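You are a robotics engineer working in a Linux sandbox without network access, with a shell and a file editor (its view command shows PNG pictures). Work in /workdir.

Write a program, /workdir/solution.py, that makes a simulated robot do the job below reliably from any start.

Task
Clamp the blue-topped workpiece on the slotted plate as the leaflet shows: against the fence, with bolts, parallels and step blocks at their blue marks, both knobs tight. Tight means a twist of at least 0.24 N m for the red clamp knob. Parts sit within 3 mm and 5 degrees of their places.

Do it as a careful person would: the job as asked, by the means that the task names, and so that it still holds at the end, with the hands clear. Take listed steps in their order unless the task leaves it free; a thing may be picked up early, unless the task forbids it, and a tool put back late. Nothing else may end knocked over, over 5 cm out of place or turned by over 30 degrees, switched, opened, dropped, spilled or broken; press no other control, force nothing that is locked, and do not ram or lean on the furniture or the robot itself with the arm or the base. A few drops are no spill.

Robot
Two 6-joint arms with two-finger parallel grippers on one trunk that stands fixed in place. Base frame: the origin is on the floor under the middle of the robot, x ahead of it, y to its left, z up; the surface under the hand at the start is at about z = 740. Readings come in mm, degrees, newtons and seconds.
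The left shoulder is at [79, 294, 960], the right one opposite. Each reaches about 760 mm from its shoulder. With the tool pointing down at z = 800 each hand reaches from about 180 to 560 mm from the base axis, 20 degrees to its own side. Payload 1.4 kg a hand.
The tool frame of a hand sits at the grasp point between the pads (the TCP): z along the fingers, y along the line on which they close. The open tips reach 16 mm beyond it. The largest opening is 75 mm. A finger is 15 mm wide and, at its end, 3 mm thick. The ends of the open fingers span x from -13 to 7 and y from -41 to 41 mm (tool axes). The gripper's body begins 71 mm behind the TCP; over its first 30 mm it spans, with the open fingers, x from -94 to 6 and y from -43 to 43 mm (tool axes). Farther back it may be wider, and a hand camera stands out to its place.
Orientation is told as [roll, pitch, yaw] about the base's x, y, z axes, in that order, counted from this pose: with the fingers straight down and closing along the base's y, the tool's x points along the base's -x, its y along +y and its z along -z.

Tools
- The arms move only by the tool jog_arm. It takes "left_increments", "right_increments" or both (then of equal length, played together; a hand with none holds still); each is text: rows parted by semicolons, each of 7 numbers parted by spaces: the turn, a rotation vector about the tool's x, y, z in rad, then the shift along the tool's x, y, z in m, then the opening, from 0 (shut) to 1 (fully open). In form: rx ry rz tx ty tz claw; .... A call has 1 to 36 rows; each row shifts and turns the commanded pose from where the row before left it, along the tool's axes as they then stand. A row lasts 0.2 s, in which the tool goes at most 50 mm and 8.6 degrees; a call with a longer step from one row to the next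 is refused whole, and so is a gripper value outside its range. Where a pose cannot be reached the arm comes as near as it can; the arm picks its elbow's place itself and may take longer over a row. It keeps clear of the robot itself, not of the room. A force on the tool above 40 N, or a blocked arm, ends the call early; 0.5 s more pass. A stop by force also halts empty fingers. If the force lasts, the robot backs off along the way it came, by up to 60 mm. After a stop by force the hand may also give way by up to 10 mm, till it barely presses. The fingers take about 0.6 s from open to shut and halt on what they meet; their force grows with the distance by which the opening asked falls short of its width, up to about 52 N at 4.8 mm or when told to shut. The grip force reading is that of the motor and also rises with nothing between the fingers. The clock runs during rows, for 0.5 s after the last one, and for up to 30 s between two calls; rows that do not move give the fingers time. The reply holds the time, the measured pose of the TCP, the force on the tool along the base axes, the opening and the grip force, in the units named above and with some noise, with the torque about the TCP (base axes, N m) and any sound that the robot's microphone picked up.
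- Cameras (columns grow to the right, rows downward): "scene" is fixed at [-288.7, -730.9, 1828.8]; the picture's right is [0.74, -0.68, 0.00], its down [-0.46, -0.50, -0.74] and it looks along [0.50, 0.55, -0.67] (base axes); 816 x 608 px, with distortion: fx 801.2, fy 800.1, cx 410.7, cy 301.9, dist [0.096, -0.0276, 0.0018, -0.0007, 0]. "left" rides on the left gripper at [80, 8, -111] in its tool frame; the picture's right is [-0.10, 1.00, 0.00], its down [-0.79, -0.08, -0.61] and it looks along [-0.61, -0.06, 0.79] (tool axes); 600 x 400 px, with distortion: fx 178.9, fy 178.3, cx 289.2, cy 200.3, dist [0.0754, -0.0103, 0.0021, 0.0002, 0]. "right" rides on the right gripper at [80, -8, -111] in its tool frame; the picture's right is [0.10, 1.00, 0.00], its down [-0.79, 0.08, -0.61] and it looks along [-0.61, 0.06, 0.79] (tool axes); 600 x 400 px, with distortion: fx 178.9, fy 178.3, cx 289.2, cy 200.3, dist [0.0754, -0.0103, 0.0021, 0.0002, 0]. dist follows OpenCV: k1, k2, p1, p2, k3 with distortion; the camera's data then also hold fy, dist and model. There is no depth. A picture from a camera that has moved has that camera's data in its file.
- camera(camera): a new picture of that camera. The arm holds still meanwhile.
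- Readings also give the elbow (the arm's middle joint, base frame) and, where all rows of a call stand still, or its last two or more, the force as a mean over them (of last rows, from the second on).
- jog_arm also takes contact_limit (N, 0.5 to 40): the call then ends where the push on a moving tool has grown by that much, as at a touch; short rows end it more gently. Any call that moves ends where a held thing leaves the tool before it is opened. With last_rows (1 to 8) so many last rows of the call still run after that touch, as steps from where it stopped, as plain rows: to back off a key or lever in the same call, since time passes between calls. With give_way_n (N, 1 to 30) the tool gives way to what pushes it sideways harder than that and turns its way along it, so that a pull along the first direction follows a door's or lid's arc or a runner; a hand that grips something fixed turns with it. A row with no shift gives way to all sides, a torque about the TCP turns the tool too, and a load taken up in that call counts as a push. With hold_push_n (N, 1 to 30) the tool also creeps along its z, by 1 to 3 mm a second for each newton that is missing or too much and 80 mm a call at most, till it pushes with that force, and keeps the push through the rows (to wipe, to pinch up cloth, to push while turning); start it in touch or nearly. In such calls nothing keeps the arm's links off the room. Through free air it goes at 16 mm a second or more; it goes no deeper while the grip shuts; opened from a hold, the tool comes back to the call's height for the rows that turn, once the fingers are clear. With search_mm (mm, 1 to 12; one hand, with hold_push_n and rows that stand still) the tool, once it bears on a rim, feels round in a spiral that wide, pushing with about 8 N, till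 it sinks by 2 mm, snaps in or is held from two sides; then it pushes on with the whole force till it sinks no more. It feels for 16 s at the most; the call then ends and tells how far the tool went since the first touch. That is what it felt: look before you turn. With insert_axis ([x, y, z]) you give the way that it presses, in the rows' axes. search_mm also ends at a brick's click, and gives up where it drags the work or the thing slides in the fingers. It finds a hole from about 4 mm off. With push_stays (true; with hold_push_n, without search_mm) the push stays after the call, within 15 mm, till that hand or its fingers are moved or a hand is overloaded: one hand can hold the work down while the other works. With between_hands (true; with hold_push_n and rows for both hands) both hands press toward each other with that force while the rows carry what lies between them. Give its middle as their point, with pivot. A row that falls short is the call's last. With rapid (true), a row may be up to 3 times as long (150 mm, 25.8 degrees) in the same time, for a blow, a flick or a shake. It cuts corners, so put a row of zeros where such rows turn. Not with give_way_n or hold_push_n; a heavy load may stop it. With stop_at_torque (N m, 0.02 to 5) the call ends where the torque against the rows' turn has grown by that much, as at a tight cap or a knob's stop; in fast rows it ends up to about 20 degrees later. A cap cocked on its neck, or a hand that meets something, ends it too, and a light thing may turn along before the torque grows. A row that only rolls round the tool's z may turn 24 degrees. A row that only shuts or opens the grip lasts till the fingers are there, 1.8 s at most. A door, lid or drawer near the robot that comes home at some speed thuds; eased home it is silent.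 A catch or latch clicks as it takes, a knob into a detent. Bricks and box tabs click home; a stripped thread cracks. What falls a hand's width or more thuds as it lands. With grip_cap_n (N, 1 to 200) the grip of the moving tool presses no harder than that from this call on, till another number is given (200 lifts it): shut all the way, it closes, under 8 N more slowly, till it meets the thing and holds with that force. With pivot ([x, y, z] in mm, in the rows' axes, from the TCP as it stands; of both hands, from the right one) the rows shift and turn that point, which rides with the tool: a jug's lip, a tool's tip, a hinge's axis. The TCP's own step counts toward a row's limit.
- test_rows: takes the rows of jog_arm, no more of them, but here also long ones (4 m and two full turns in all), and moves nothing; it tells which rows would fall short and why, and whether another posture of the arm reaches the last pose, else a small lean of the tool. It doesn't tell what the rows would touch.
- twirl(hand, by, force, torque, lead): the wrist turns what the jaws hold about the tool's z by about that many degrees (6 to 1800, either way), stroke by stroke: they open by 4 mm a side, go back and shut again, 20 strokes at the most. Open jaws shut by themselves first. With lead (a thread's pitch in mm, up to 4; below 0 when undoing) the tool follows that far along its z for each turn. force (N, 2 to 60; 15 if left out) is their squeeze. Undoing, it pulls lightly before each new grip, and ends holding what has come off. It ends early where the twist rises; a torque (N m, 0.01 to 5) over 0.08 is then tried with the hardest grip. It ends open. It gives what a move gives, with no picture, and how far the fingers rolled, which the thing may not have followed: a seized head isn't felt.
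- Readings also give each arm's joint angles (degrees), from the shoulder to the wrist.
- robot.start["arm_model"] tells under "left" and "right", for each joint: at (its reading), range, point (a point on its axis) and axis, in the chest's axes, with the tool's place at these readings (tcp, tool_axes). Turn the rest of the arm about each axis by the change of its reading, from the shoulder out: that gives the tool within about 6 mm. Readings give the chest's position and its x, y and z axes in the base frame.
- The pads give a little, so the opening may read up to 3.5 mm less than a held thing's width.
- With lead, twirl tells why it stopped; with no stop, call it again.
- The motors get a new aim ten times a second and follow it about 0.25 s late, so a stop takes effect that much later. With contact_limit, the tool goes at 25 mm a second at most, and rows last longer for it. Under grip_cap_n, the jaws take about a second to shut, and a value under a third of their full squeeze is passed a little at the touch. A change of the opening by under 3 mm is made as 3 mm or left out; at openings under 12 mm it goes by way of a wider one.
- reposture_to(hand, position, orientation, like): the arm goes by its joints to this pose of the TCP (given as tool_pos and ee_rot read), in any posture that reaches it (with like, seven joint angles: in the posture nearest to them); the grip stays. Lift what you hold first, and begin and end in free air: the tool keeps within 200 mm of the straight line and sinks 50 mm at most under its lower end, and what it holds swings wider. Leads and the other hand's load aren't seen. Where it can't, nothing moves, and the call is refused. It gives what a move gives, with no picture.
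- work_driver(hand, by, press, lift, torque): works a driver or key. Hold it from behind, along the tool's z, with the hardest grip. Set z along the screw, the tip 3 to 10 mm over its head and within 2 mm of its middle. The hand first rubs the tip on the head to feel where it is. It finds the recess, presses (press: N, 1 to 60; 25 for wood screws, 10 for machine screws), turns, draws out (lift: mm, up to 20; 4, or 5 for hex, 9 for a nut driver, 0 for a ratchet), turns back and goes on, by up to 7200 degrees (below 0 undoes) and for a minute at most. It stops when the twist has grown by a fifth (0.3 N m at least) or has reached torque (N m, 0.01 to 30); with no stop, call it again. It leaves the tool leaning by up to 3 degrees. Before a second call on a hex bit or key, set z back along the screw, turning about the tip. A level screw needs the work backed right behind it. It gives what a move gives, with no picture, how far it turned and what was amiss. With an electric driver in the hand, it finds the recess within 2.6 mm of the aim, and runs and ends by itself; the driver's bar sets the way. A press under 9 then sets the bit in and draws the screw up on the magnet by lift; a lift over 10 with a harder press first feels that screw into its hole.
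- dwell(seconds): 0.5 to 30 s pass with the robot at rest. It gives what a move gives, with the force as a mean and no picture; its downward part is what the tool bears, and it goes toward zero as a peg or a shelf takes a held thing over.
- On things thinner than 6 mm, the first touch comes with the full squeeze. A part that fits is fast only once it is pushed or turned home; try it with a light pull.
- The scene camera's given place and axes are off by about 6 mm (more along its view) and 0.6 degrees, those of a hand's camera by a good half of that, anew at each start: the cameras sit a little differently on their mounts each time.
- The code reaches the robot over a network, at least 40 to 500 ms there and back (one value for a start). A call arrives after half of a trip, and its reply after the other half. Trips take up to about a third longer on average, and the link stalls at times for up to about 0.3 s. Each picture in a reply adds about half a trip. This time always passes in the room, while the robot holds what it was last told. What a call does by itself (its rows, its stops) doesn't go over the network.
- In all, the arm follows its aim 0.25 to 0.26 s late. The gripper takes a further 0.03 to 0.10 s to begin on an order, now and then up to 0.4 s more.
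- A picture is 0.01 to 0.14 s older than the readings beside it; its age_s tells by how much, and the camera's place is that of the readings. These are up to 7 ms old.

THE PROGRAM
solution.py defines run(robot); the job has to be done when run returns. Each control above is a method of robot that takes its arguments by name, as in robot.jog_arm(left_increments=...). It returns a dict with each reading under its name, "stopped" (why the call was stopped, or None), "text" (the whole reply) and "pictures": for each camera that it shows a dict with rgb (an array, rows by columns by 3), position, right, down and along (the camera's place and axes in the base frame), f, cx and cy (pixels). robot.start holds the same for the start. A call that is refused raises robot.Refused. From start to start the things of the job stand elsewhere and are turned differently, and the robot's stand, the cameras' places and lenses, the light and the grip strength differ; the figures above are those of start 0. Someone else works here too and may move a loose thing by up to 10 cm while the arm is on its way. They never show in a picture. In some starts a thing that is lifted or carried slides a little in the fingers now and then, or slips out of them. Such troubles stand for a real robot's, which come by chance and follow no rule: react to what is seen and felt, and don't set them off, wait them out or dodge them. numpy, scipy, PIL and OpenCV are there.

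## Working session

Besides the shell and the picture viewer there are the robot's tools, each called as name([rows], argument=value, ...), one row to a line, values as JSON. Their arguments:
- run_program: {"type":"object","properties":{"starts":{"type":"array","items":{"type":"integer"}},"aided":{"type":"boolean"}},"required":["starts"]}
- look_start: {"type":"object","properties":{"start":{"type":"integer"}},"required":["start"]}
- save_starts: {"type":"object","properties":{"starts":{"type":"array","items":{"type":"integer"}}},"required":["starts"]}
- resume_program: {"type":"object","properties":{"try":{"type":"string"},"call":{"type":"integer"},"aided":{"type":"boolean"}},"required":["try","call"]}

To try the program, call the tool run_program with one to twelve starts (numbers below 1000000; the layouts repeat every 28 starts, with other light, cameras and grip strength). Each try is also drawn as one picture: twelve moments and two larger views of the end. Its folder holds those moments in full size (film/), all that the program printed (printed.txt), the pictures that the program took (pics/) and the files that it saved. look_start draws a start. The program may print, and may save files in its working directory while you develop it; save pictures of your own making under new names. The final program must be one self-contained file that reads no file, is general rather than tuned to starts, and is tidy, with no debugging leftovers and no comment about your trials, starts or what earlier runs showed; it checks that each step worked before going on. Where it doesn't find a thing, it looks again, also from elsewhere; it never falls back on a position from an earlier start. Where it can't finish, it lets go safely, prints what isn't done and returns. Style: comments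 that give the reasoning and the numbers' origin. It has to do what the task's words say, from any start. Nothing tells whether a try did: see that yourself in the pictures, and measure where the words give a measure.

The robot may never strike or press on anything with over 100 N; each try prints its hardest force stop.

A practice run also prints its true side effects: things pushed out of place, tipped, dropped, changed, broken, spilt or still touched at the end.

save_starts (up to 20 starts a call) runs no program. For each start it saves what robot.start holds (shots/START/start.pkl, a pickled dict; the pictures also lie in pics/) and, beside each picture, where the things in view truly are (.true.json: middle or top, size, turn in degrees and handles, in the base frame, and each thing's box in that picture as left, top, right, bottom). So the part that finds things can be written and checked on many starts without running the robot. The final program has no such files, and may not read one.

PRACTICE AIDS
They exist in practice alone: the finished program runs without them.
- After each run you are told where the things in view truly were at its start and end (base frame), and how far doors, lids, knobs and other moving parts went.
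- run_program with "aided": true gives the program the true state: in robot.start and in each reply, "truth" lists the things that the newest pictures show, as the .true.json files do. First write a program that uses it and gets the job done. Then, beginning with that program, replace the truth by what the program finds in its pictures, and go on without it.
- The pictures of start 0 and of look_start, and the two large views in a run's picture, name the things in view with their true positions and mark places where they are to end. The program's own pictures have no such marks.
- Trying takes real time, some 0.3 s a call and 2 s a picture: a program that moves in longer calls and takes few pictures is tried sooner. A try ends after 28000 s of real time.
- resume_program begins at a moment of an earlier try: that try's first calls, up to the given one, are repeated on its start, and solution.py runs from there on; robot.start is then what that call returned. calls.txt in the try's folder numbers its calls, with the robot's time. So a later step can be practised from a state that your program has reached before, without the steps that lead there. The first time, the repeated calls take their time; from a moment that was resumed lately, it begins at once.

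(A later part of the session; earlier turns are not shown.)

```bash
cd /workdir && cat src/90_job.py && cat src/80_planner.py
```

```text
# ---------------------------------------------------------------- the job

def lengthwise(x, y, z, end=1):
    """A pose on the plate with the part's x along the slots, pointing to the plate's `end`."""
    return shift(x, y, z) @ turn(Z, 90 * end)


def nearest(poses, pose):
    return poses[norm(untwist(inv(pose) @ poses), axis=1).argmin()]


class Job:
    """The leaflet's steps. Heights follow from the parts' sizes, places from the blue marks."""

    # For each attempt at a step, in mm; the task allows 3, and measuring errs by up to 0.5.
    SLACKS = (1.8, 1.8, 2.0, 2.0, 2.2, 2.2, 2.4, 2.4, 2.6, 2.6)
    # A washer will follow its bolt. A block is aimed 0.7 mm outward, to leave its strap room.
    EXTRA_SLACK = {WASHER: 1.5, BLOCK: -0.4}
    # The workpiece with the fence behind it, as one thing to be pinched.
    PAIR = Kind("workpiece", WORKPIECE.solid, None, None, turns(1), [],
                [Pinch(shift(y=-7), 64, (-9, 9, 2, 12))])

    def __init__(self, robot):
        self.rig = Rig(robot)
        self.bench, self.scout = self.rig.bench, Scout(self.rig)
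        self.handler = Handler(self.rig, self.scout)
        self.placed = {}  # (kind, end of the plate) -> thing

    def fetch(self, thing, pose, **wishes):
        """Take a thing up for a pose; returns the arm and the pose's equal that suits the grasp."""
        kind = thing.kind
        move = self.handler.fetch(thing, lambda: Stop(self.rig, kind, pose @ kind.symmetry,
                                                      self.bench.relief([thing]), **wishes))
        return move.arm, move.end

    def take_in_place(self, thing, goal, **wishes):
        """Grip a part that has only to be shifted; returns the same as `fetch`."""
        kind = thing.kind
        stop = Stop(self.rig, kind, thing.pose @ kind.symmetry, self.bench.relief([thing]),
                    [shift(*kind.middle(goal) - thing.middle)], **wishes)
        move = Move(stop, stop).feasible()
        self.handler.grasp(thing, move)
        return move.arm, nearest(goal @ kind.symmetry, move.start)

    def stand(self, thing, goal):
        """Stand a part on the plate or on the parallels, coming down well clear of the fence."""
        if thing.nearly_placed():
            arm, pose = self.take_in_place(thing, goal, tilt=30)
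        else:
            arm, pose = self.fetch(thing, goal, tilt=30)
            self.handler.carry(arm, shift(-4) @ pose)
            arm.line(shift(-4, 0, 9) @ pose @ inv(arm.hold), 5)
        self.handler.put(arm, pose)
        self.handler.release(arm, pose)

    def enter_slot(self, thing, goal):
        """Stand a bolt in the end pocket and work its head under the slot's lips."""
        handler, way = self.handler, -LAND_END - 11 - goal[Y, 3]
        arm, pose = self.fetch(thing, goal, tilt=30, closing=Y,
                               moves=[shift(y=y) for y in np.linspace(way - 5, 0, 5)[:-1]])
        mouth = shift(y=way) @ pose
        handler.carry(arm, shift(y=-5) @ mouth)
        handler.push(arm, shift(0, -5, 6) @ mouth)
        # The head has only 0.6 mm of play to each side, but pressed against the land's end it
        # snaps in as it is drawn past. It trails the soft arm by some 5 mm.
        for aside in (8, -11, 13, -13):
            handler.touch_down(arm, shift(y=-1.8) @ mouth, 0.5)
            sweep = ((0, 7), (-aside, 7), (aside, 7), (-aside / 2, 7), (0, 10), (0, 15))
            tools = np.array([shift(x, y, -0.7) @ mouth @ inv(arm.hold) for x, y in sweep])
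            arm.follow(arm.joints(tools), 2, free=False)
            if (arm.tool @ arm.hold - mouth)[Y, 3] > 4.5:
                return arm, pose
            handler.push(arm, shift(y=-9) @ mouth)
        raise arm.fail("a bolt would not enter the slot")

    def slide_in(self, thing, goal):
        """Bring a bolt to its mark. Gripped, it would tilt the soft wrist and wedge in the slot,
        so one open finger, leaning back, pushes it along with its very tip."""
        handler = self.handler
        if in_slot(BOLT, thing.pose):
            self.scout.review([thing], 4)
            arm, pose = self.take_in_place(thing, goal, closing=Y)
        else:
            arm, pose = self.enter_slot(thing, goal)
        tool = pose @ inv(arm.hold)
        tool = raised(tool, 3 - (tool[Z] @ HAND_OUTLINE[:2].T).min())
        way = (arm.tool - tool)[Y, 3]
        ahead = -np.sign(way) * 6  # at this opening the bolt trails the hand's middle by 6 mm
        arm.grip(20)
        arm.load, thing.pose = None, shift(y=way) @ pose
        leaning = about(goal[:3, 3] * [1, 1, 0], turn(X, 0.8 * ahead)) @ tool
        for y in np.linspace(way, ahead, int(abs(way) / 15) + 2):
            arm.line(shift(y=y) @ leaning, 5)
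            lag = arm.miss(shift(y=y) @ leaning, handler.PAD_MIDDLE)[Y]
            thing.pose = shift(y=y - lag - ahead) @ pose
            if abs(lag) > 10:
                raise Mishap("a bolt sticks in the slot")
        arm.line(tool, 4)
        self.rig.snap(arm)
        arm.settle(tool, [1.5, 0.5, 2, 1, 1.5, 2], handler.PAD_MIDDLE)
        for opening in (6, 20):  # closing centres it
            arm.grip(opening)
        handler.lift(arm)
        thing.pose = pose
        handler.track(thing, arm, 1.5, 0.15)

    def plug_in(self, thing, goal):
        """Set the fence's pins into their holes."""
        arm, pose = self.fetch(thing, goal, tilt=30)
        self.handler.insert(arm, raised(pose, 10), 10)
        self.handler.lower(arm, pose)
        self.handler.release(arm, pose)

    def seat(self, thing, goal):
        """Stand the workpiece just short of the fence, then pinch the two together."""
        handler = self.handler
        self.stand(thing, shift(-1.8) @ goal)
        thing.pose = nearest(thing.pose @ WORKPIECE.symmetry, goal)
        stop = Stop(self.rig, self.PAIR, goal[None], self.bench.relief([thing]))
        move = Move(stop, stop).feasible()
        handler.straddle(thing, move)
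        handler.close(thing, move)
        thing.pose = shift(y=thing.pose[Y, 3]) @ goal
        move.arm.grip(MAX_OPENING)
        handler.lift(move.arm)
        handler.track(thing, move.arm, 1.5, 0.15)

    def bolt_tip(self, goal):
        bolt = self.placed[BOLT, np.sign(goal[Y, 3])]
        self.scout.review([bolt])
        return apply(bolt.pose, np.array([[0, 0, 78]]))[0]

    def lay_strap(self, thing, goal):
        """Lower a strap over its bolt, well clear of the block's top step, then back onto the
        step below."""
        handler, tip, end = self.handler, self.bolt_tip(goal), np.sign(goal[Y, 3])
        # Its heel keeps 2 mm off the top step, which begins 13.5 mm beyond the block's middle.
        excess = end * (goal[Y, 3] - self.placed[BLOCK, end].middle[Y]) + 35 + 2 - 13.5
        goal = shift(y=-end * np.clip(excess, 0, 1)) @ goal
        if thing.nearly_placed():
            arm, pose = self.take_in_place(thing, goal, tilt=25)
        else:
            arm, pose = self.fetch(thing, goal, tilt=25)
            inward = shift(tip[X], -3 * end) @ pose
            handler.insert(arm, raised(inward, tip[Z] - goal[Z, 3]), 12)
            handler.lower(arm, raised(inward, 7))
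        handler.put(arm, shift(tip[X] / 2) @ pose)
        handler.release(arm, pose)

    def lay_washer(self, thing, goal):
        """Lower a washer over its bolt and let it drop the last bit, for the fingers' sake."""
        handler, tip = self.handler, self.bolt_tip(goal)
        arm, pose = self.fetch(thing, shift(*tip[:2], goal[Z, 3] + 4), tilt=25)
        handler.insert(arm, raised(pose, tip[Z] - goal[Z, 3] - 4), 11)
        handler.release(arm, raised(pose, -4))

    def screw_on(self, knob, goal):
        """Set a knob on its bolt, down which it slides by 8 mm to the thread, and wind it tight."""
        handler = self.handler
        if knob.near_goal() and knob.pose[Z, Z] > 0.9:
            self.scout.review([knob], height=1.5)
        else:
            arm, pose = self.fetch(knob, shift(*self.bolt_tip(goal)), tilt=20)
            handler.insert(arm, pose, 8)
            handler.let_go(arm, raised(pose, -8))
            handler.track(knob, arm, 0.8, 0.5)
        # If it has been tightened off its mark, two turns back set the bolt free again.
        Winder(handler, knob, goal).tighten(back=720 * (knob.pose[Z, 3] < goal[Z, 3] + 1))

    def steps(self):
        for end in (1, -1):
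            yield BOLT, end, lengthwise(0, end * BOLT_Y, SLOT_FLOOR), self.slide_in
        yield FENCE, 0, lengthwise(FENCE_X, 0, -10), self.plug_in
        for end in (-1, 1):
            yield PARALLEL, end, lengthwise(-12.2, end * PARALLEL_Y, 0), self.stand
        yield WORKPIECE, 0, lengthwise(0, 0, 16), self.seat
        for end in (-1, 1):
            yield BLOCK, end, lengthwise(0, end * 78.2, 0, end), self.stand
        for end in (-1, 1):
            yield STRAP, end, lengthwise(0, end * 55, 36, end), self.lay_strap
        for end in (-1, 1):
            yield WASHER, end, shift(*self.placed[BOLT, end].pose[:2, 3], 46), self.lay_washer
        for end in (-1, 1):
            yield KNOB, end, shift(0, end * BOLT_Y, 50), self.screw_on

    def is_done(self, thing, slack):
        """After a mishap: look for a thing that was left on the plate; it may have fallen, or
        have come to rest in its place anyway."""
        if thing.near_goal() or in_slot(thing.kind, thing.pose):
            self.scout.locate(thing)
        # The workpiece and the knobs take more than placing.
        return thing.kind not in (WORKPIECE, KNOB) and thing.near_goal() and thing.error() < slack

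    def do(self, kind, end, goal, skill):
        """Carry out one step, and again after a mishap, each time with a little more slack."""
        free = [t for t in self.bench.things if t.kind is kind and t not in self.placed.values()]
        thing = min(free, key=lambda t: np.inf if t.pose is None else norm(t.middle - goal[:3, 3]))
        thing.goal = goal
        for attempt, slack in enumerate(np.add(self.SLACKS, self.EXTRA_SLACK.get(kind, 0))):
            try:
                if attempt:
                    self.handler.recover()
                if not (attempt and self.is_done(thing, slack)):
                    skill(thing, goal)
                if kind is not KNOB and not self.scout.review([thing]):
                    raise Mishap(f"a {kind.name} does not show in its place")
                if thing.error() > slack:
                    raise Mishap(f"a {kind.name} is {thing.error():.1f} mm off its place")
                self.placed[kind, end] = thing
                return
            except Mishap as mishap:
                print(f"Mishap: {mishap}.")
        raise Mishap(f"a {kind.name} could not be put in its place")

    def inspect(self):
        """Measure the clamp once more, since tightening may have shifted something."""
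        for side in (-1, 1):
            self.scout.review([thing for (kind, end), thing in self.placed.items()
                               if end * side >= 0 and kind in (WORKPIECE, BLOCK, STRAP, KNOB)])

    def report(self):
        # Bolts and washers are hidden by now; they are where their knobs are.
        faults = [f"{thing.kind.name} not placed" for thing in self.bench.things
                  if thing not in self.placed.values()]
        faults += [f"{thing.kind.name} {thing.error():.1f} mm off" for thing in self.placed.values()
                   if thing.kind not in (BOLT, WASHER) and thing.error() > 3]
        print("Not done: " + ", ".join(faults) + "." if faults else "The workpiece is clamped.")

    def run(self):
        try:
            self.scout.survey()
            for step in self.steps():
                self.do(*step)
            self.inspect()
        except Exception as trouble:  # whatever ends the job, the hands must still let go
            print(f"Stopping: {trouble}.")
        self.handler.withdraw()
        self.report()


def run(robot):
    Job(robot).run()


# ---------------------------------------------------------------- planning grasps

def on_finger(points, margin):
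    """Which points (tool frame) lie within the finger's outline, seen along the closing axis."""
    x, z = points[..., X], points[..., Z]
    back = np.interp(z, [-72, -12, 8, FINGER_TIP], [-88, -29.5, -11, FINGER_END])
    return (z < FINGER_TIP + margin) & (x < FINGER_FRONT + margin) & (x > back - margin)


@functools.cache
class Grasps:
    """The ways to hold a kind of part: tool poses in the part's frame, widths and costs."""

    CELL = 1.5
    PAD = (points := grid(np.arange(-30, 7, CELL), [0], np.arange(15.25, -8, -CELL)))[on_finger(points, 0)]

    def __init__(self, kind):
        found = [self.sample(kind, pinch, angle)
                 for pinch in kind.pinches for angle in np.arange(0, 360, 7.5)]
        self.tools, self.widths, self.costs = (np.concatenate(column) for column in zip(*found))

    def sample(self, kind, pinch, angle):
        """The grasps of a pair of faces whose fingers point one way."""
        corners = np.vstack([box(x0, x1, 0, 0, z0, z1) for x0, x1, z0, z1 in pinch.faces])
        local = apply(turn(Y, -angle), corners)
        low, size = local.min(0), np.ptp(local, axis=0)
        depths = np.unique(np.minimum([6, 9, 13, 18, 26, 36, 48, size[Z] - 1.2], size[Z] + 3))
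        side = np.clip(size[X] / 2 - 5, 0, 21)
        aside = low[X] + size[X] / 2 + np.linspace(-side, side, 2 * round(side / 7) + 1)
        tools = np.array([turn(Y, angle) @ shift(x, 0, low[Z] + depth - FINGER_TIP) @ flip
                          for x in aside for depth in depths for flip in turns(2)])
        pad = apply(tools, self.PAD)
        x, z = pad[..., X, None], pad[..., Z, None]
        x0, x1, z0, z1 = pinch.faces.T
        touch = ((x > x0) & (x < x1) & (z > z0) & (z < z1)).any(-1)
        area = touch.sum(1) * self.CELL ** 2 + 1e-6
        centre = (touch[..., None] * pad).sum(1) * self.CELL ** 2 / area[:, None]
        skin = apply(inv(pinch.frame), kind.skin)
        lever = norm((centre - skin.mean(0))[:, ::2], axis=1)
        # The part must stay out of the palm, and its wider places away from the fingers.
        held = apply(inv(tools), skin)
        wider = abs(skin[:, Y]) > pinch.width / 2 + 0.3
        fits = (held[..., Z].min(1) > -52) & ~on_finger(held[:, wider], 1.5).any(1) & (area > 20)
        costs = 50 / np.minimum(area, 160) + lever / 18 + pinch.width ** 2 / 9000
        tools = pinch.frame @ tools
        if kind.faces is not None:
            sight = unit((tools @ CAMERA_MOUNT[1])[:, :3, 3] - kind.solid.middle)
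            costs += 1.5 * ramp((sight @ kind.faces.T).max(1), 0.4, 0.2)
        return tools[fits], np.full(fits.sum(), pinch.width), costs[fits]


class Stop:
    """Somewhere a part is taken from or brought to, with what each grasp costs there.

    `poses` are equally good poses of the part. From each it must also be able to make the
    `moves` (motions in the world frame). Tilting the fingers by `tilt` degrees costs one unit.
    With `closing`, they have to close along that world axis.
    """

    SPARE = 3.5  # mm between a pad and the part as the fingers come and go

    def __init__(self, rig, kind, poses, relief, moves=(), tilt=40, toll=0, closing=None):
        self.rig, self.kind, self.poses, self.relief = rig, kind, poses, relief
        self.grasps = Grasps(kind)
        self.moves = [np.eye(4), *moves]
        tools = poses[:, None] @ self.grasps.tools
        # With a level closing axis the fingers can come and go straight down and up.
        sound = (tools[..., Z, Z] < -0.36) & (abs(tools[..., Z, Y]) < 0.3)
        if closing is not None:
            sound &= abs(tools[..., closing, Y]) > 0.9
        sound[sound] = (tools[sound][:, Z] @ HAND_OUTLINE.T).min(1) > TABLE
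        tools = tools[sound]
        lean = np.degrees(np.arccos(-tools[:, Z, Z].clip(-1, 1)))
        self.costs = np.full((2,) + sound.shape, np.inf)
        for costs, arm in zip(self.costs, rig.arms):
            q = arm.joints(np.array([*self.moves, shift(z=35)])[:, None] @ tools)
            costs[sound] = (comfort(q).max(0) + 1.5 * stretch(q[0]) + arm.distrust(q[0])
                            + (lean / tilt) ** 2 + toll)
        self.checked = ~np.isfinite(self.costs).any(0)

    def check(self, grasps):
        """Add the cost of tight room to these grasps; that is too slow to do for all."""
        i, j = np.nonzero(~self.checked[:, grasps])
        j = grasps[j]
        self.checked[i, j] = True
        tools = self.poses[i] @ self.grasps.tools[j]
        opening = np.minimum(self.grasps.widths[j] + 2 * self.SPARE, MAX_OPENING)
        room = np.min([self.relief.hand_room(move @ tools, opening, 0.7) for move in self.moves], 0)
        tips = FINGER_SKIN[::12] + opening[:, None, None] * [0, 0.5, 0]
        litter = self.rig.bench.in_litter(apply(tools, np.hstack([tips, tips * [1, -1, 1]])))
        self.costs[:, i, j] += np.where(room < 0, np.inf, 2.5 / (room.clip(0) + 1) + litter / 4)

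    def pose_for(self, arm, grasp):
        return self.poses[self.costs[arm, :, grasp].argmin()]


class Move:
    """The first move on the cheapest way from `origin` to `target`, by way of other stops if
    that pays. Room is checked only along the way that looks best, until that way stands."""

    def __init__(self, origin, target, others=()):
        stops, grasps, self.kind = [target, *others, origin], origin.grasps, origin.kind
        unchecked = True
        while unchecked:
            unchecked = False
            visit = np.array([stop.costs.min(1).ravel() for stop in stops])
            # The cost from each stop to the target; four moves bring any part upright and there.
            onward = np.r_[0, np.full(len(others) + 1, np.inf)]
            for _ in range(4):
                arrive = (visit + onward[:, None])[:-1]
                leave = visit + np.tile(grasps.costs, 2) + arrive.min(0)
                onward[1:] = leave[1:].min(1)
            self.cost, here = onward[-1], len(stops) - 1
            if np.isinf(self.cost):
                return
            while here:
                best = np.argsort(leave[here])[:120]
                there, (arm, grasp) = arrive[:, best[0]].argmin(), divmod(best[0], len(grasps.costs))
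                if stops[here] is origin:
                    self.arm, self.target = origin.rig.arms[arm], stops[there]
                    self.width, self.hold = grasps.widths[grasp], inv(grasps.tools[grasp])
                    self.start, self.end = origin.pose_for(arm, grasp), self.target.pose_for(arm, grasp)
                for stop in (stops[here], stops[there]):
                    if not stop.checked[:, grasp].all():
                        unchecked = True
                        stop.check(np.unique(best[np.isfinite(leave[here, best])] % len(grasps.costs)))
                here = there

    def feasible(self):
        if np.isinf(self.cost):
            raise Mishap(f"neither arm has a way to take a {self.kind.name} as it is needed")
        return self


def table_spots(rig, kind, point, but=()):
    """Free spots of the table: three where both arms reach best, and one near a point."""
    spots, room = rig.bench.free_spots(kind, but)
    far = np.max([norm((spots - arm.shoulder)[:, :2], axis=1) for arm in rig.arms], 0)
    cramped = ramp(spots[:, X] - rig.arms[0].shoulder[X], 230, 170)  # the wrist would meet the trunk
    chosen = []
    for distance in (far, far, far, norm(spots - point, axis=1)):
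        cost = distance / 60 - np.minimum(room, 70) / 15 + 2.5 * cramped
        cost += sum(10 * (norm(spots - spot, axis=1) < 70) for spot in chosen)
        chosen.append(spots[cost.argmin()])
    return chosen


def table_stops(rig, thing, relief):
    kind, stops = thing.kind, []
    spots = table_spots(rig, kind, thing.middle, [thing])
    # An upright part is left so; any other may have to be turned over step by step.
    upright = (thing.pose @ kind.symmetry)[:, Z, Z].max() > 0.9
    for rest in kind.rests[:1 if upright else None]:
        alike = ((rest @ kind.symmetry @ inv(rest))[:, Z, Z] > 0.99).sum()
        stops += [Stop(rig, kind, shift(*spot) @ turn(Z, heading) @ rest @ kind.symmetry, relief,
                       toll=kind.middle(rest)[Z] / 40)
                  for spot in spots for heading in np.arange(0, 360 / alike, 30)]
    return stops


def plan(rig, thing, target):
    """The next move of a thing towards the target: straight there, or to a spot on the table."""
    kind, relief = thing.kind, target.relief
    origin = Stop(rig, kind, thing.pose @ kind.symmetry, relief)
    move = Move(origin, target)
    if move.cost < 6:
        return move
    others = table_stops(rig, thing, relief)
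    move = Move(origin, target, others)
    # At the very edge of reach it is taken askew, and swings into line as the fingers close.
    for skew in (12, 24, 36):
        if np.isfinite(move.cost):
            break
        turned = about(thing.middle, turn(Z, [skew, -skew])) @ thing.pose
        origin = Stop(rig, kind, (turned[:, None] @ kind.symmetry).reshape(-1, 4, 4), relief)
        move = Move(origin, target, others)
    return move.feasible()
```

```bash
cd /workdir && cat src/85_handler.py src/87_winder.py
```

```text
# ---------------------------------------------------------------- handling parts

def in_slot(kind, pose):
    """Whether a bolt's head is under the lips of the middle slot."""
    return (kind is BOLT and pose is not None and pose[Z, Z] > 0.95
            and (abs(pose[:3, 3] - [0, 0, SLOT_FLOOR]) < [8, LAND_END + 10, 6]).all())


class Handler:
    """Takes parts up and sets them down, and checks each move in the hand's camera."""

    PAD_MIDDLE = np.array([0, 0, 8.0])
    HELD = 0.2  # the share of its outline that a held part shows at least
    # Where a part catches on a rim, it is tried at these offsets (mm) along and across the
    # camera's line of sight; along it, the picture tells least.
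    OFFSETS = [(0, 0), (0, 0), (1, 0), (-1, 0), (0, 0.8), (0, -0.8), (2, 0), (-2, 0)]

    def __init__(self, rig, scout):
        self.rig, self.scout, self.bench = rig, scout, rig.bench

    def track(self, thing, arm, sideways=2.0, height=0.3):
        """Renew a thing's pose from where the hand is; Mishap if it has gone."""
        view, kind = self.rig.snap(arm), thing.kind
        sighting = Sighting([view], kind, thing.pose, flat_doubt(thing.pose, sideways, 2, height),
                            self.bench.solids([thing]))
        if sighting.fit.count < 15:
            return  # it is out of sight, so the fingers will have to tell
        # A part scores 0.6 even in a poor picture, and bare table next to nothing.
        if sighting.contrast + sighting.fit.support < max(0.55 - 0.1 * len(thing.not_at), 0.3):
            thing.not_at.append(thing.pose)
            raise Mishap(f"a {kind.name} is not where it was expected")
        thing.pose = thing.last_known = sighting.pose

    def fit_load(self, arm, view, slide, sideways):
        """Fit the load in a picture. Its weight may have drawn it down by about `slide`."""
        down = np.r_[-arm.tool[Z, :3] * [1, 0, 1], 0, 0, 0]
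        spread = np.c_[np.diag([sideways, 0.4, 0.5, 1, 1 + slide / 4, 1.5]), slide * down]
        pad = shift(*self.PAD_MIDDLE)
        basis = jacobian(lambda x: pad @ twist(spread @ x) @ inv(pad) @ arm.hold, np.zeros(7))
        return Fit([view], arm.load.kind.solid, arm.tool @ arm.hold, basis, self.bench.solids())

    def see_load(self, arm, fresh=False):
        """Check how the load sits in the fingers; returns whether it has slid.

        One picture tells little about depth, so a hold that still fits is left as it is.
        """
        view, kind = self.rig.snap(arm), arm.load.kind
        fit, loose = self.fit_load(arm, view, 0, 0.7), self.fit_load(arm, view, 3, 2 if fresh else 0.7)
        if loose.support * loose.count > 1.12 * fit.support * fit.count + 4:
            fit = loose
        if fit.support < self.HELD:
            raise Mishap(f"a {kind.name} does not sit in the fingers as it should")
        gap = untwist(inv(arm.tool @ arm.hold) @ fit.pose)
        slid = gap @ fit.information @ gap > 25
        if fresh or slid:
            arm.hold = inv(arm.tool) @ fit.pose
        return slid

    def feel_load(self, arm, pose, doubt):
        """The load bears on what would carry it at `pose`. With its height known to within
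        `doubt`, one picture tells its place, and so the hold, much better."""
        kind, view = arm.load.kind, self.rig.snap(arm)
        guess = arm.tool @ arm.hold
        ray = kind.middle(guess) - view.eye
        error = kind.solid.lowest(pose) - kind.solid.lowest(guess)
        guess = shift(*ray / ray[Z] * (error - np.clip(error, -doubt, doubt))) @ guess
        fit = Fit([view], kind.solid, guess, flat_doubt(guess, 1.5, 1, 0.15, 0.4), self.bench.solids())
        if fit.support > self.HELD:
            arm.hold = inv(arm.tool) @ fit.pose

    def headroom(self, arm, tool, relief):
        """How far the hand and its load must rise from `tool` to clear all that lies round."""
        heights = np.arange(20, 90, 5)
        tools = raised(tool, heights)
        clear = self.rig.room(arm, relief, tools, 8) >= 12
        reach = np.isfinite(comfort(arm.joints(tools), 2))
        return heights[reach & clear].min(initial=heights[reach].max(initial=35))

    def opening_for(self, thing, tool, width):
        """The opening that leaves the fingers most room, inside and outside."""
        skin = apply(inv(tool) @ thing.pose, thing.kind.skin)
        width = 2 * abs(skin[on_finger(skin, 1), Y]).max(initial=width / 2)
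        openings = np.minimum(width + np.array([6, 8, 10, 13, 16]), MAX_OPENING)
        outside = self.bench.relief([thing]).hand_room(np.repeat(tool[None], 5, 0), openings, 0.3)
        return openings[np.minimum(outside + 1, (openings - width) / 2).argmax()]

    def straddle(self, thing, move):
        """Bring the open fingers down on both sides of a thing; returns the tool's aim."""
        arm, kind = move.arm, thing.kind
        grasp = inv(thing.pose) @ move.start @ inv(move.hold)  # the tool's pose in the part's frame
        tool = thing.pose @ grasp
        arm.grip(self.opening_for(thing, tool, move.width))
        height = self.headroom(arm, tool, self.bench.relief(floor=CRUISE))
        self.rig.travel(arm, arm.joints(raised(tool, height)))
        self.track(thing, arm)
        # The last look is taken with the fingertips just above the part.
        tip = apply(tool, np.array([[0, 0, FINGER_TIP]]))[0, Z]
        above = np.clip(apply(thing.pose, kind.solid.corners)[:, Z].max() + 6 - tip, 10, height)
        arm.line(raised(thing.pose @ grasp, above), 8)
        self.track(thing, arm)
        tool = thing.pose @ grasp
        sideways = np.clip((arm.opening - move.width) / 6, 0.7, 1.3)
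        arm.settle(raised(tool, above), [sideways, sideways, 3, 1.5, 1.5, 1.5], self.PAD_MIDDLE)
        arm.line(raised(tool, 1), 5, free=False)
        slack = np.array([1.2, 1.2, 0.7, 1.5, 1.5, 1.5]) + stretch(arm.q) * np.array([0.6, 0.6, 1.5, 0, 0, 0])
        arm.settle(tool, slack, self.PAD_MIDDLE)
        if (short := -arm.miss(tool, self.PAD_MIDDLE)[Z]) > 2:
            arm.sink(self.PAD_MIDDLE, short - 2, 2)
        if arm.miss(tool, self.PAD_MIDDLE)[Z] < -2.5:
            raise arm.fail(f"the fingers did not get down round a {kind.name}")
        return tool

    def close(self, thing, move):
        move.arm.grip(0)
        if not -4.5 < move.arm.opening - move.width < 2.5:
            raise move.arm.fail(f"the fingers missed a {thing.kind.name}")

    def grasp(self, thing, move):
        arm, tool = move.arm, self.straddle(thing, move)
        # Closing squares the part to the pads and centres it; along them it stays where it was.
        slip = untwist(inv(arm.tool) @ tool) * [1, 0, 1, 0, 1, 0]
        self.close(thing, move)
        arm.load, arm.hold, arm.width = thing, twist(slip) @ move.hold, move.width
        thing.pose = None

    def lift(self, arm):
        """Go up until the hand and its load are clear: straight, if the arm can."""
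        height = self.headroom(arm, arm.tool, self.bench.relief(floor=CRUISE))
        if joint_room(arm.joints(raised(arm.tool, np.linspace(0, height, 6)))).min() > 0.5:
            arm.line(raised(arm.tool, height), 7, free=False)
        else:
            arm.sink(self.PAD_MIDDLE, -height, 0)

    def carry(self, arm, pose):
        """Bring the load to a clear height over a pose."""
        for _ in range(3):
            tool = pose @ inv(arm.hold)
            if np.isinf(comfort(arm.joints(tool), 2)):
                raise Mishap(f"the {arm.name} arm cannot bring a {arm.load.kind.name} there")
            self.rig.travel(arm, arm.joints(raised(tool, self.headroom(arm, tool, self.bench.relief()))))
            if not self.see_load(arm):
                break
        if self.bench.relief().hand_room((pose @ inv(arm.hold))[None], arm.opening + 6, -0.5) < 0:
            raise Mishap(f"a {arm.load.kind.name} has slid too far in the fingers")

    def height(self, arm, pose):
        """How far the load is above a pose."""
        return (arm.tool @ arm.hold - pose)[Z, 3]

    def approach(self, arm, pose, least, most, slack=0.4, lean=1.0):
        """Line the load up above a pose, then let it sink to between `least` and `most` below it.

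        A plain move ends up to 3 mm off, so it aims higher than the trims, which must not let
        the load touch either.
        """
        arm.line(arm.up_the_arc(pose @ inv(arm.hold), arm.hold[:3, 3], 6), 6)
        if (height := self.height(arm, pose)) < 2.5:
            arm.sink(arm.hold[:3, 3], height - 2.5, -2)
        for leeway in (1, 1.4, 1.8):
            self.see_load(arm)
            point, tool = arm.hold[:3, 3], pose @ inv(arm.hold)
            hover, sideways = arm.up_the_arc(tool, point, 4.3), leeway * slack
            if arm.settle(hover, [sideways, sideways, 2.2, lean, lean, leeway], point, on_arc=True):
                break
        arm.sink(point, self.height(arm, pose) + least, most - least)

    def push(self, arm, pose):
        """Press the load straight towards a pose; returns by how much it stays short.

        The arm is so soft that 10 mm make only 2 N sideways and 5 N downward.
        """
        tool = pose @ inv(arm.hold)
        arm.line(tool, 3, free=False)
        return arm.miss(tool, arm.hold[:3, 3])[:3]

    def insert(self, arm, mouth, depth):
        """Lower the load by `depth` into its hole or onto its bolt, which it meets at `mouth`."""
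        self.carry(arm, mouth)
        sight = unit(arm.tool @ arm.model.mount()[:, 2] * [1, 1, 0, 0])[:3]
        for offset in np.array(self.OFFSETS) @ [sight, np.cross([0, 0, 1], sight)]:
            pose = shift(*offset) @ mouth
            self.approach(arm, pose, 1.5, 3.5)
            # Sinking on aslant would jam it; now that it is guided, a straight push will do.
            self.push(arm, raised(pose, -8))
            if self.height(arm, pose) < -2:
                self.push(arm, raised(pose, -depth - 4))
                if self.height(arm, pose) < -0.6 * depth:
                    return
            self.feel_load(arm, mouth, 1)
        raise arm.fail(f"a {arm.load.kind.name} would not go in")

    def lower(self, arm, pose):
        """Press the load lightly down to a pose, and check that it has got there."""
        for press in (3, 7):
            self.push(arm, raised(pose, -press))
            if self.height(arm, pose) < 3:
                return
        raise arm.fail(f"a {arm.load.kind.name} does not go all the way down")

    def touch_down(self, arm, pose, slack):
        """Stand the load, which is above it, on a flat support; returns how far off it lands."""
        self.approach(arm, pose, -1, 4, slack, 1.8)
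        if self.height(arm, pose) > 4.5:  # all it might meet is 9 mm high or more
            raise arm.fail(f"a {arm.load.kind.name} met something before it was down")
        self.feel_load(arm, pose, 0)
        return norm((arm.tool @ arm.hold - pose)[:2, 3])

    def put(self, arm, pose):
        """Stand the load at a pose, lifting it again as long as it lands too far off."""
        for allowed in (0.9, 1.1, 1.3, 1.5):
            if self.touch_down(arm, pose, 0.5) < allowed:
                return

    def let_go(self, arm, pose):
        """Let go of the load, which then rests at about `pose`, and lift the hand off it."""
        arm.relax()
        thing = arm.load
        thing.pose = arm.tool @ arm.hold
        arm.grip(self.opening_for(thing, arm.tool, arm.width))
        arm.load = None
        thing.pose = thing.last_known = shift(*(thing.pose - pose)[:2, 3]) @ pose
        self.lift(arm)

    def release(self, arm, pose):
        """Let go of the load and see where it has come to rest."""
        thing = arm.load
        self.let_go(arm, pose)
        self.track(thing, arm, 1.5, 0.15)

    def fetch(self, thing, target):
        """Take a thing in a grasp that suits the stop that `target()` makes; returns the move."""
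        for _ in range(6):
            self.scout.locate(thing)
            stop = target()
            move = plan(self.rig, thing, stop)
            self.grasp(thing, move)
            self.lift(move.arm)
            self.see_load(move.arm, fresh=True)
            if move.target is stop:
                return move
            self.carry(move.arm, move.end)
            self.touch_down(move.arm, move.end, 1.5)
            self.release(move.arm, move.end)
        raise Mishap(f"a {thing.kind.name} could not be brought into a fit grasp")

    def set_aside(self, arm):
        """Put the load down on a free spot of the table, however it sits in the fingers."""
        thing, relief = arm.load, self.bench.relief()
        self.lift(arm)
        spots = table_spots(self.rig, thing.kind, arm.tool[:3, 3])
        poses = np.array([shift(*spot) @ turn(Z, heading) @ rest @ same for spot in spots
                          for heading in range(0, 360, 30) for rest in thing.kind.rests
                          for same in thing.kind.symmetry])
        tools = poses @ inv(arm.hold)
        cost = comfort(arm.joints(tools)) + 6 * tools[:, Z, Z] - poses[:, Z, Z]
        best = np.argsort(cost)[:min(60, np.isfinite(cost).sum())]
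        if not len(best):
            raise Mishap(f"there is nowhere to put a {thing.kind.name} down")
        # If it has slid up between the fingers, it must be let go just above the table.
        gaps = np.arange(0, 40, 2)
        room = np.array([relief.hand_room(raised(tools[best], gap), arm.opening + 6) for gap in gaps])
        lowest = np.where(room.max(0) > 1, gaps[(room > 1).argmax(0)], 99)
        choice = (cost[best] + lowest).argmin()
        tool = raised(tools[best[choice]], lowest[choice])
        self.rig.travel(arm, arm.joints(raised(tool, self.headroom(arm, tool, relief))))
        self.rig.snap(arm)
        arm.line(raised(tool, -1), 5, free=False)
        self.let_go(arm, poses[best[choice]])

    def recover(self):
        """After a mishap: empty the hands safely and take them clear."""
        for arm in self.rig.arms:
            if arm.load:
                arm.grip(0)
                pose = arm.tool @ arm.hold
                if arm.opening < 2.5:
                    arm.load.pose = arm.load.last_known = pose  # the search begins where it fell
                    arm.load = None
                elif in_slot(arm.load.kind, pose):
                    self.let_go(arm, pose)
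                else:
                    self.set_aside(arm)
            elif arm.claw == 0:
                arm.grip(arm.opening + 10)
            if abs(arm.q - PARKED).max() > 10:
                self.lift(arm)

    def withdraw(self):
        """End with empty hands, well clear of the work."""
        for _ in range(3):
            with contextlib.suppress(Mishap):
                self.recover()
                for arm in self.rig.arms:
                    self.rig.travel(arm, PARKED)
                return


# ---------------------------------------------------------------- winding a knob tight

class Winder:
    """Turns a knob stroke by stroke about the place where it has to end.

    The tool's z lies beside the wrist's axis and is read some degrees wrong, so the strokes are
    made with the whole, calibrated arm. A grip that closes along the slot also draws the loose
    bolt back to its mark.
    """

    # In N m over the free-running reading. The first is half as much again as is asked for; a
    # weak grip slips on the lobes before that, and then a lasting twist of the second will do.
    TIGHT, FIRM = 0.37, 0.28
    OPENING = 48.0  # the lobes span 32 mm
    PITCH = 1.25
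    MOST_TURNS = 12  # five take up the play; many more mean that something is wrong

    def __init__(self, handler, knob, goal):
        self.handler, self.knob, self.axis = handler, knob, goal[:3, 3]
        seated = raised(goal, 1.5) @ turn(Z, heading_of(knob.pose))
        relief, options = handler.bench.relief([knob]), []
        for stroke in (180, 135, 90, 45):  # the lobes repeat every 45 degrees
            moves = [about(self.axis, turn(Z, -angle)) for angle in range(45, stroke + 1, 45)]
            for closing, toll in ((Y, 0), (None, 1.5)):
                stop = Stop(handler.rig, KNOB, seated @ KNOB.symmetry, relief, moves, 15, toll, closing)
                move = Move(stop, stop)
                options.append((move.cost + 300 / stroke, stroke, move))
        _, self.stroke, self.move = min(options, key=lambda option: option[0])
        self.arm, self.home = self.move.feasible().arm, self.move.start @ inv(self.move.hold)
        self.idle = {}  # for each angle of the stroke the least torque: the arm's own friction
        # Friction leads the hand astray by up to 4 mm, and the loose bolt with it, but much the
        # same way in each stroke. So each stroke corrects the next.
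        self.marks = np.arange(0, self.stroke + 1, 22.5)
        self.corrections = np.zeros((3, len(self.marks)))
        self.step, self.firm_steps = 22.5, 0

    def tool(self, angle):
        return about(self.axis, turn(Z, -angle)) @ self.home

    def swing(self, start, end, free=False, corrected=False):
        angles = np.linspace(start, end, int(np.ceil(abs(end - start) / 7.5)) + 1)[1:]
        tools = self.tool(angles)
        tools[:, :3, 3] += corrected * np.array([np.interp(angles, self.marks, row)
                                                 for row in self.corrections]).T
        self.arm.follow(self.arm.joints(tools), 40, free)

    def twist_felt(self, angle):
        torque = self.arm.reply[self.arm.name + "_wrist_torque"][Z]
        mark = np.ceil(angle / 45)
        self.idle[mark] = min(self.idle.get(mark, 0.15), max(torque, 0.06))
        return torque - self.idle[mark]

    def wind(self):
        """One stroke; returns whether the knob is tight."""
        angle = 0
        while angle < self.stroke:
            step = min(self.step, self.stroke - angle)
            self.swing(angle, angle + step, corrected=True)
            angle += step
            felt = self.twist_felt(angle)
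            self.firm_steps += felt > self.FIRM
            if felt > self.TIGHT or self.firm_steps > 9:
                return True
            if felt > 0.2:  # it grows by about 0.15 N m in 45 degrees
                self.step = 15
            miss = self.arm.miss(self.tool(angle), Handler.PAD_MIDDLE)[:3]
            self.corrections[:, self.marks == angle] += 0.5 * miss[:, None]
            self.corrections = self.corrections.clip(-4, 4)
        return False

    def let_go(self, turned):
        knob, arm = self.knob, self.arm
        height = max(knob.pose[Z, 3] - self.PITCH * turned / 360, self.axis[Z])
        knob.pose = shift(*self.axis[:2], height) @ turn(Z, heading_of(arm.tool @ self.move.hold))
        arm.relax()
        arm.grip(self.OPENING)

    def tighten(self, back):
        """Wind the knob tight, after undoing it by `back` degrees."""
        handler, arm, knob = self.handler, self.arm, self.knob
        handler.straddle(knob, self.move)
        for _ in range(back // self.stroke):
            self.swing(0, self.stroke, free=True)
            handler.close(knob, self.move)
            self.swing(self.stroke, 0)
            self.let_go(-self.stroke)
        for _ in range(self.MOST_TURNS * 360 // self.stroke):
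            arm.settle(self.home, [0.9, 0.7, 2, 1.5, 1.5, 3], handler.PAD_MIDDLE)
            handler.close(knob, self.move)
            tight = self.wind()
            self.let_go(self.stroke)
            if tight:
                break
            self.swing(self.stroke, 0, free=True)
            arm.synchronise()
            handler.rig.snap(arm)
        else:
            raise Mishap("a knob does not get tight")
        handler.lift(arm)
        handler.scout.review([knob], height=1.5)
```

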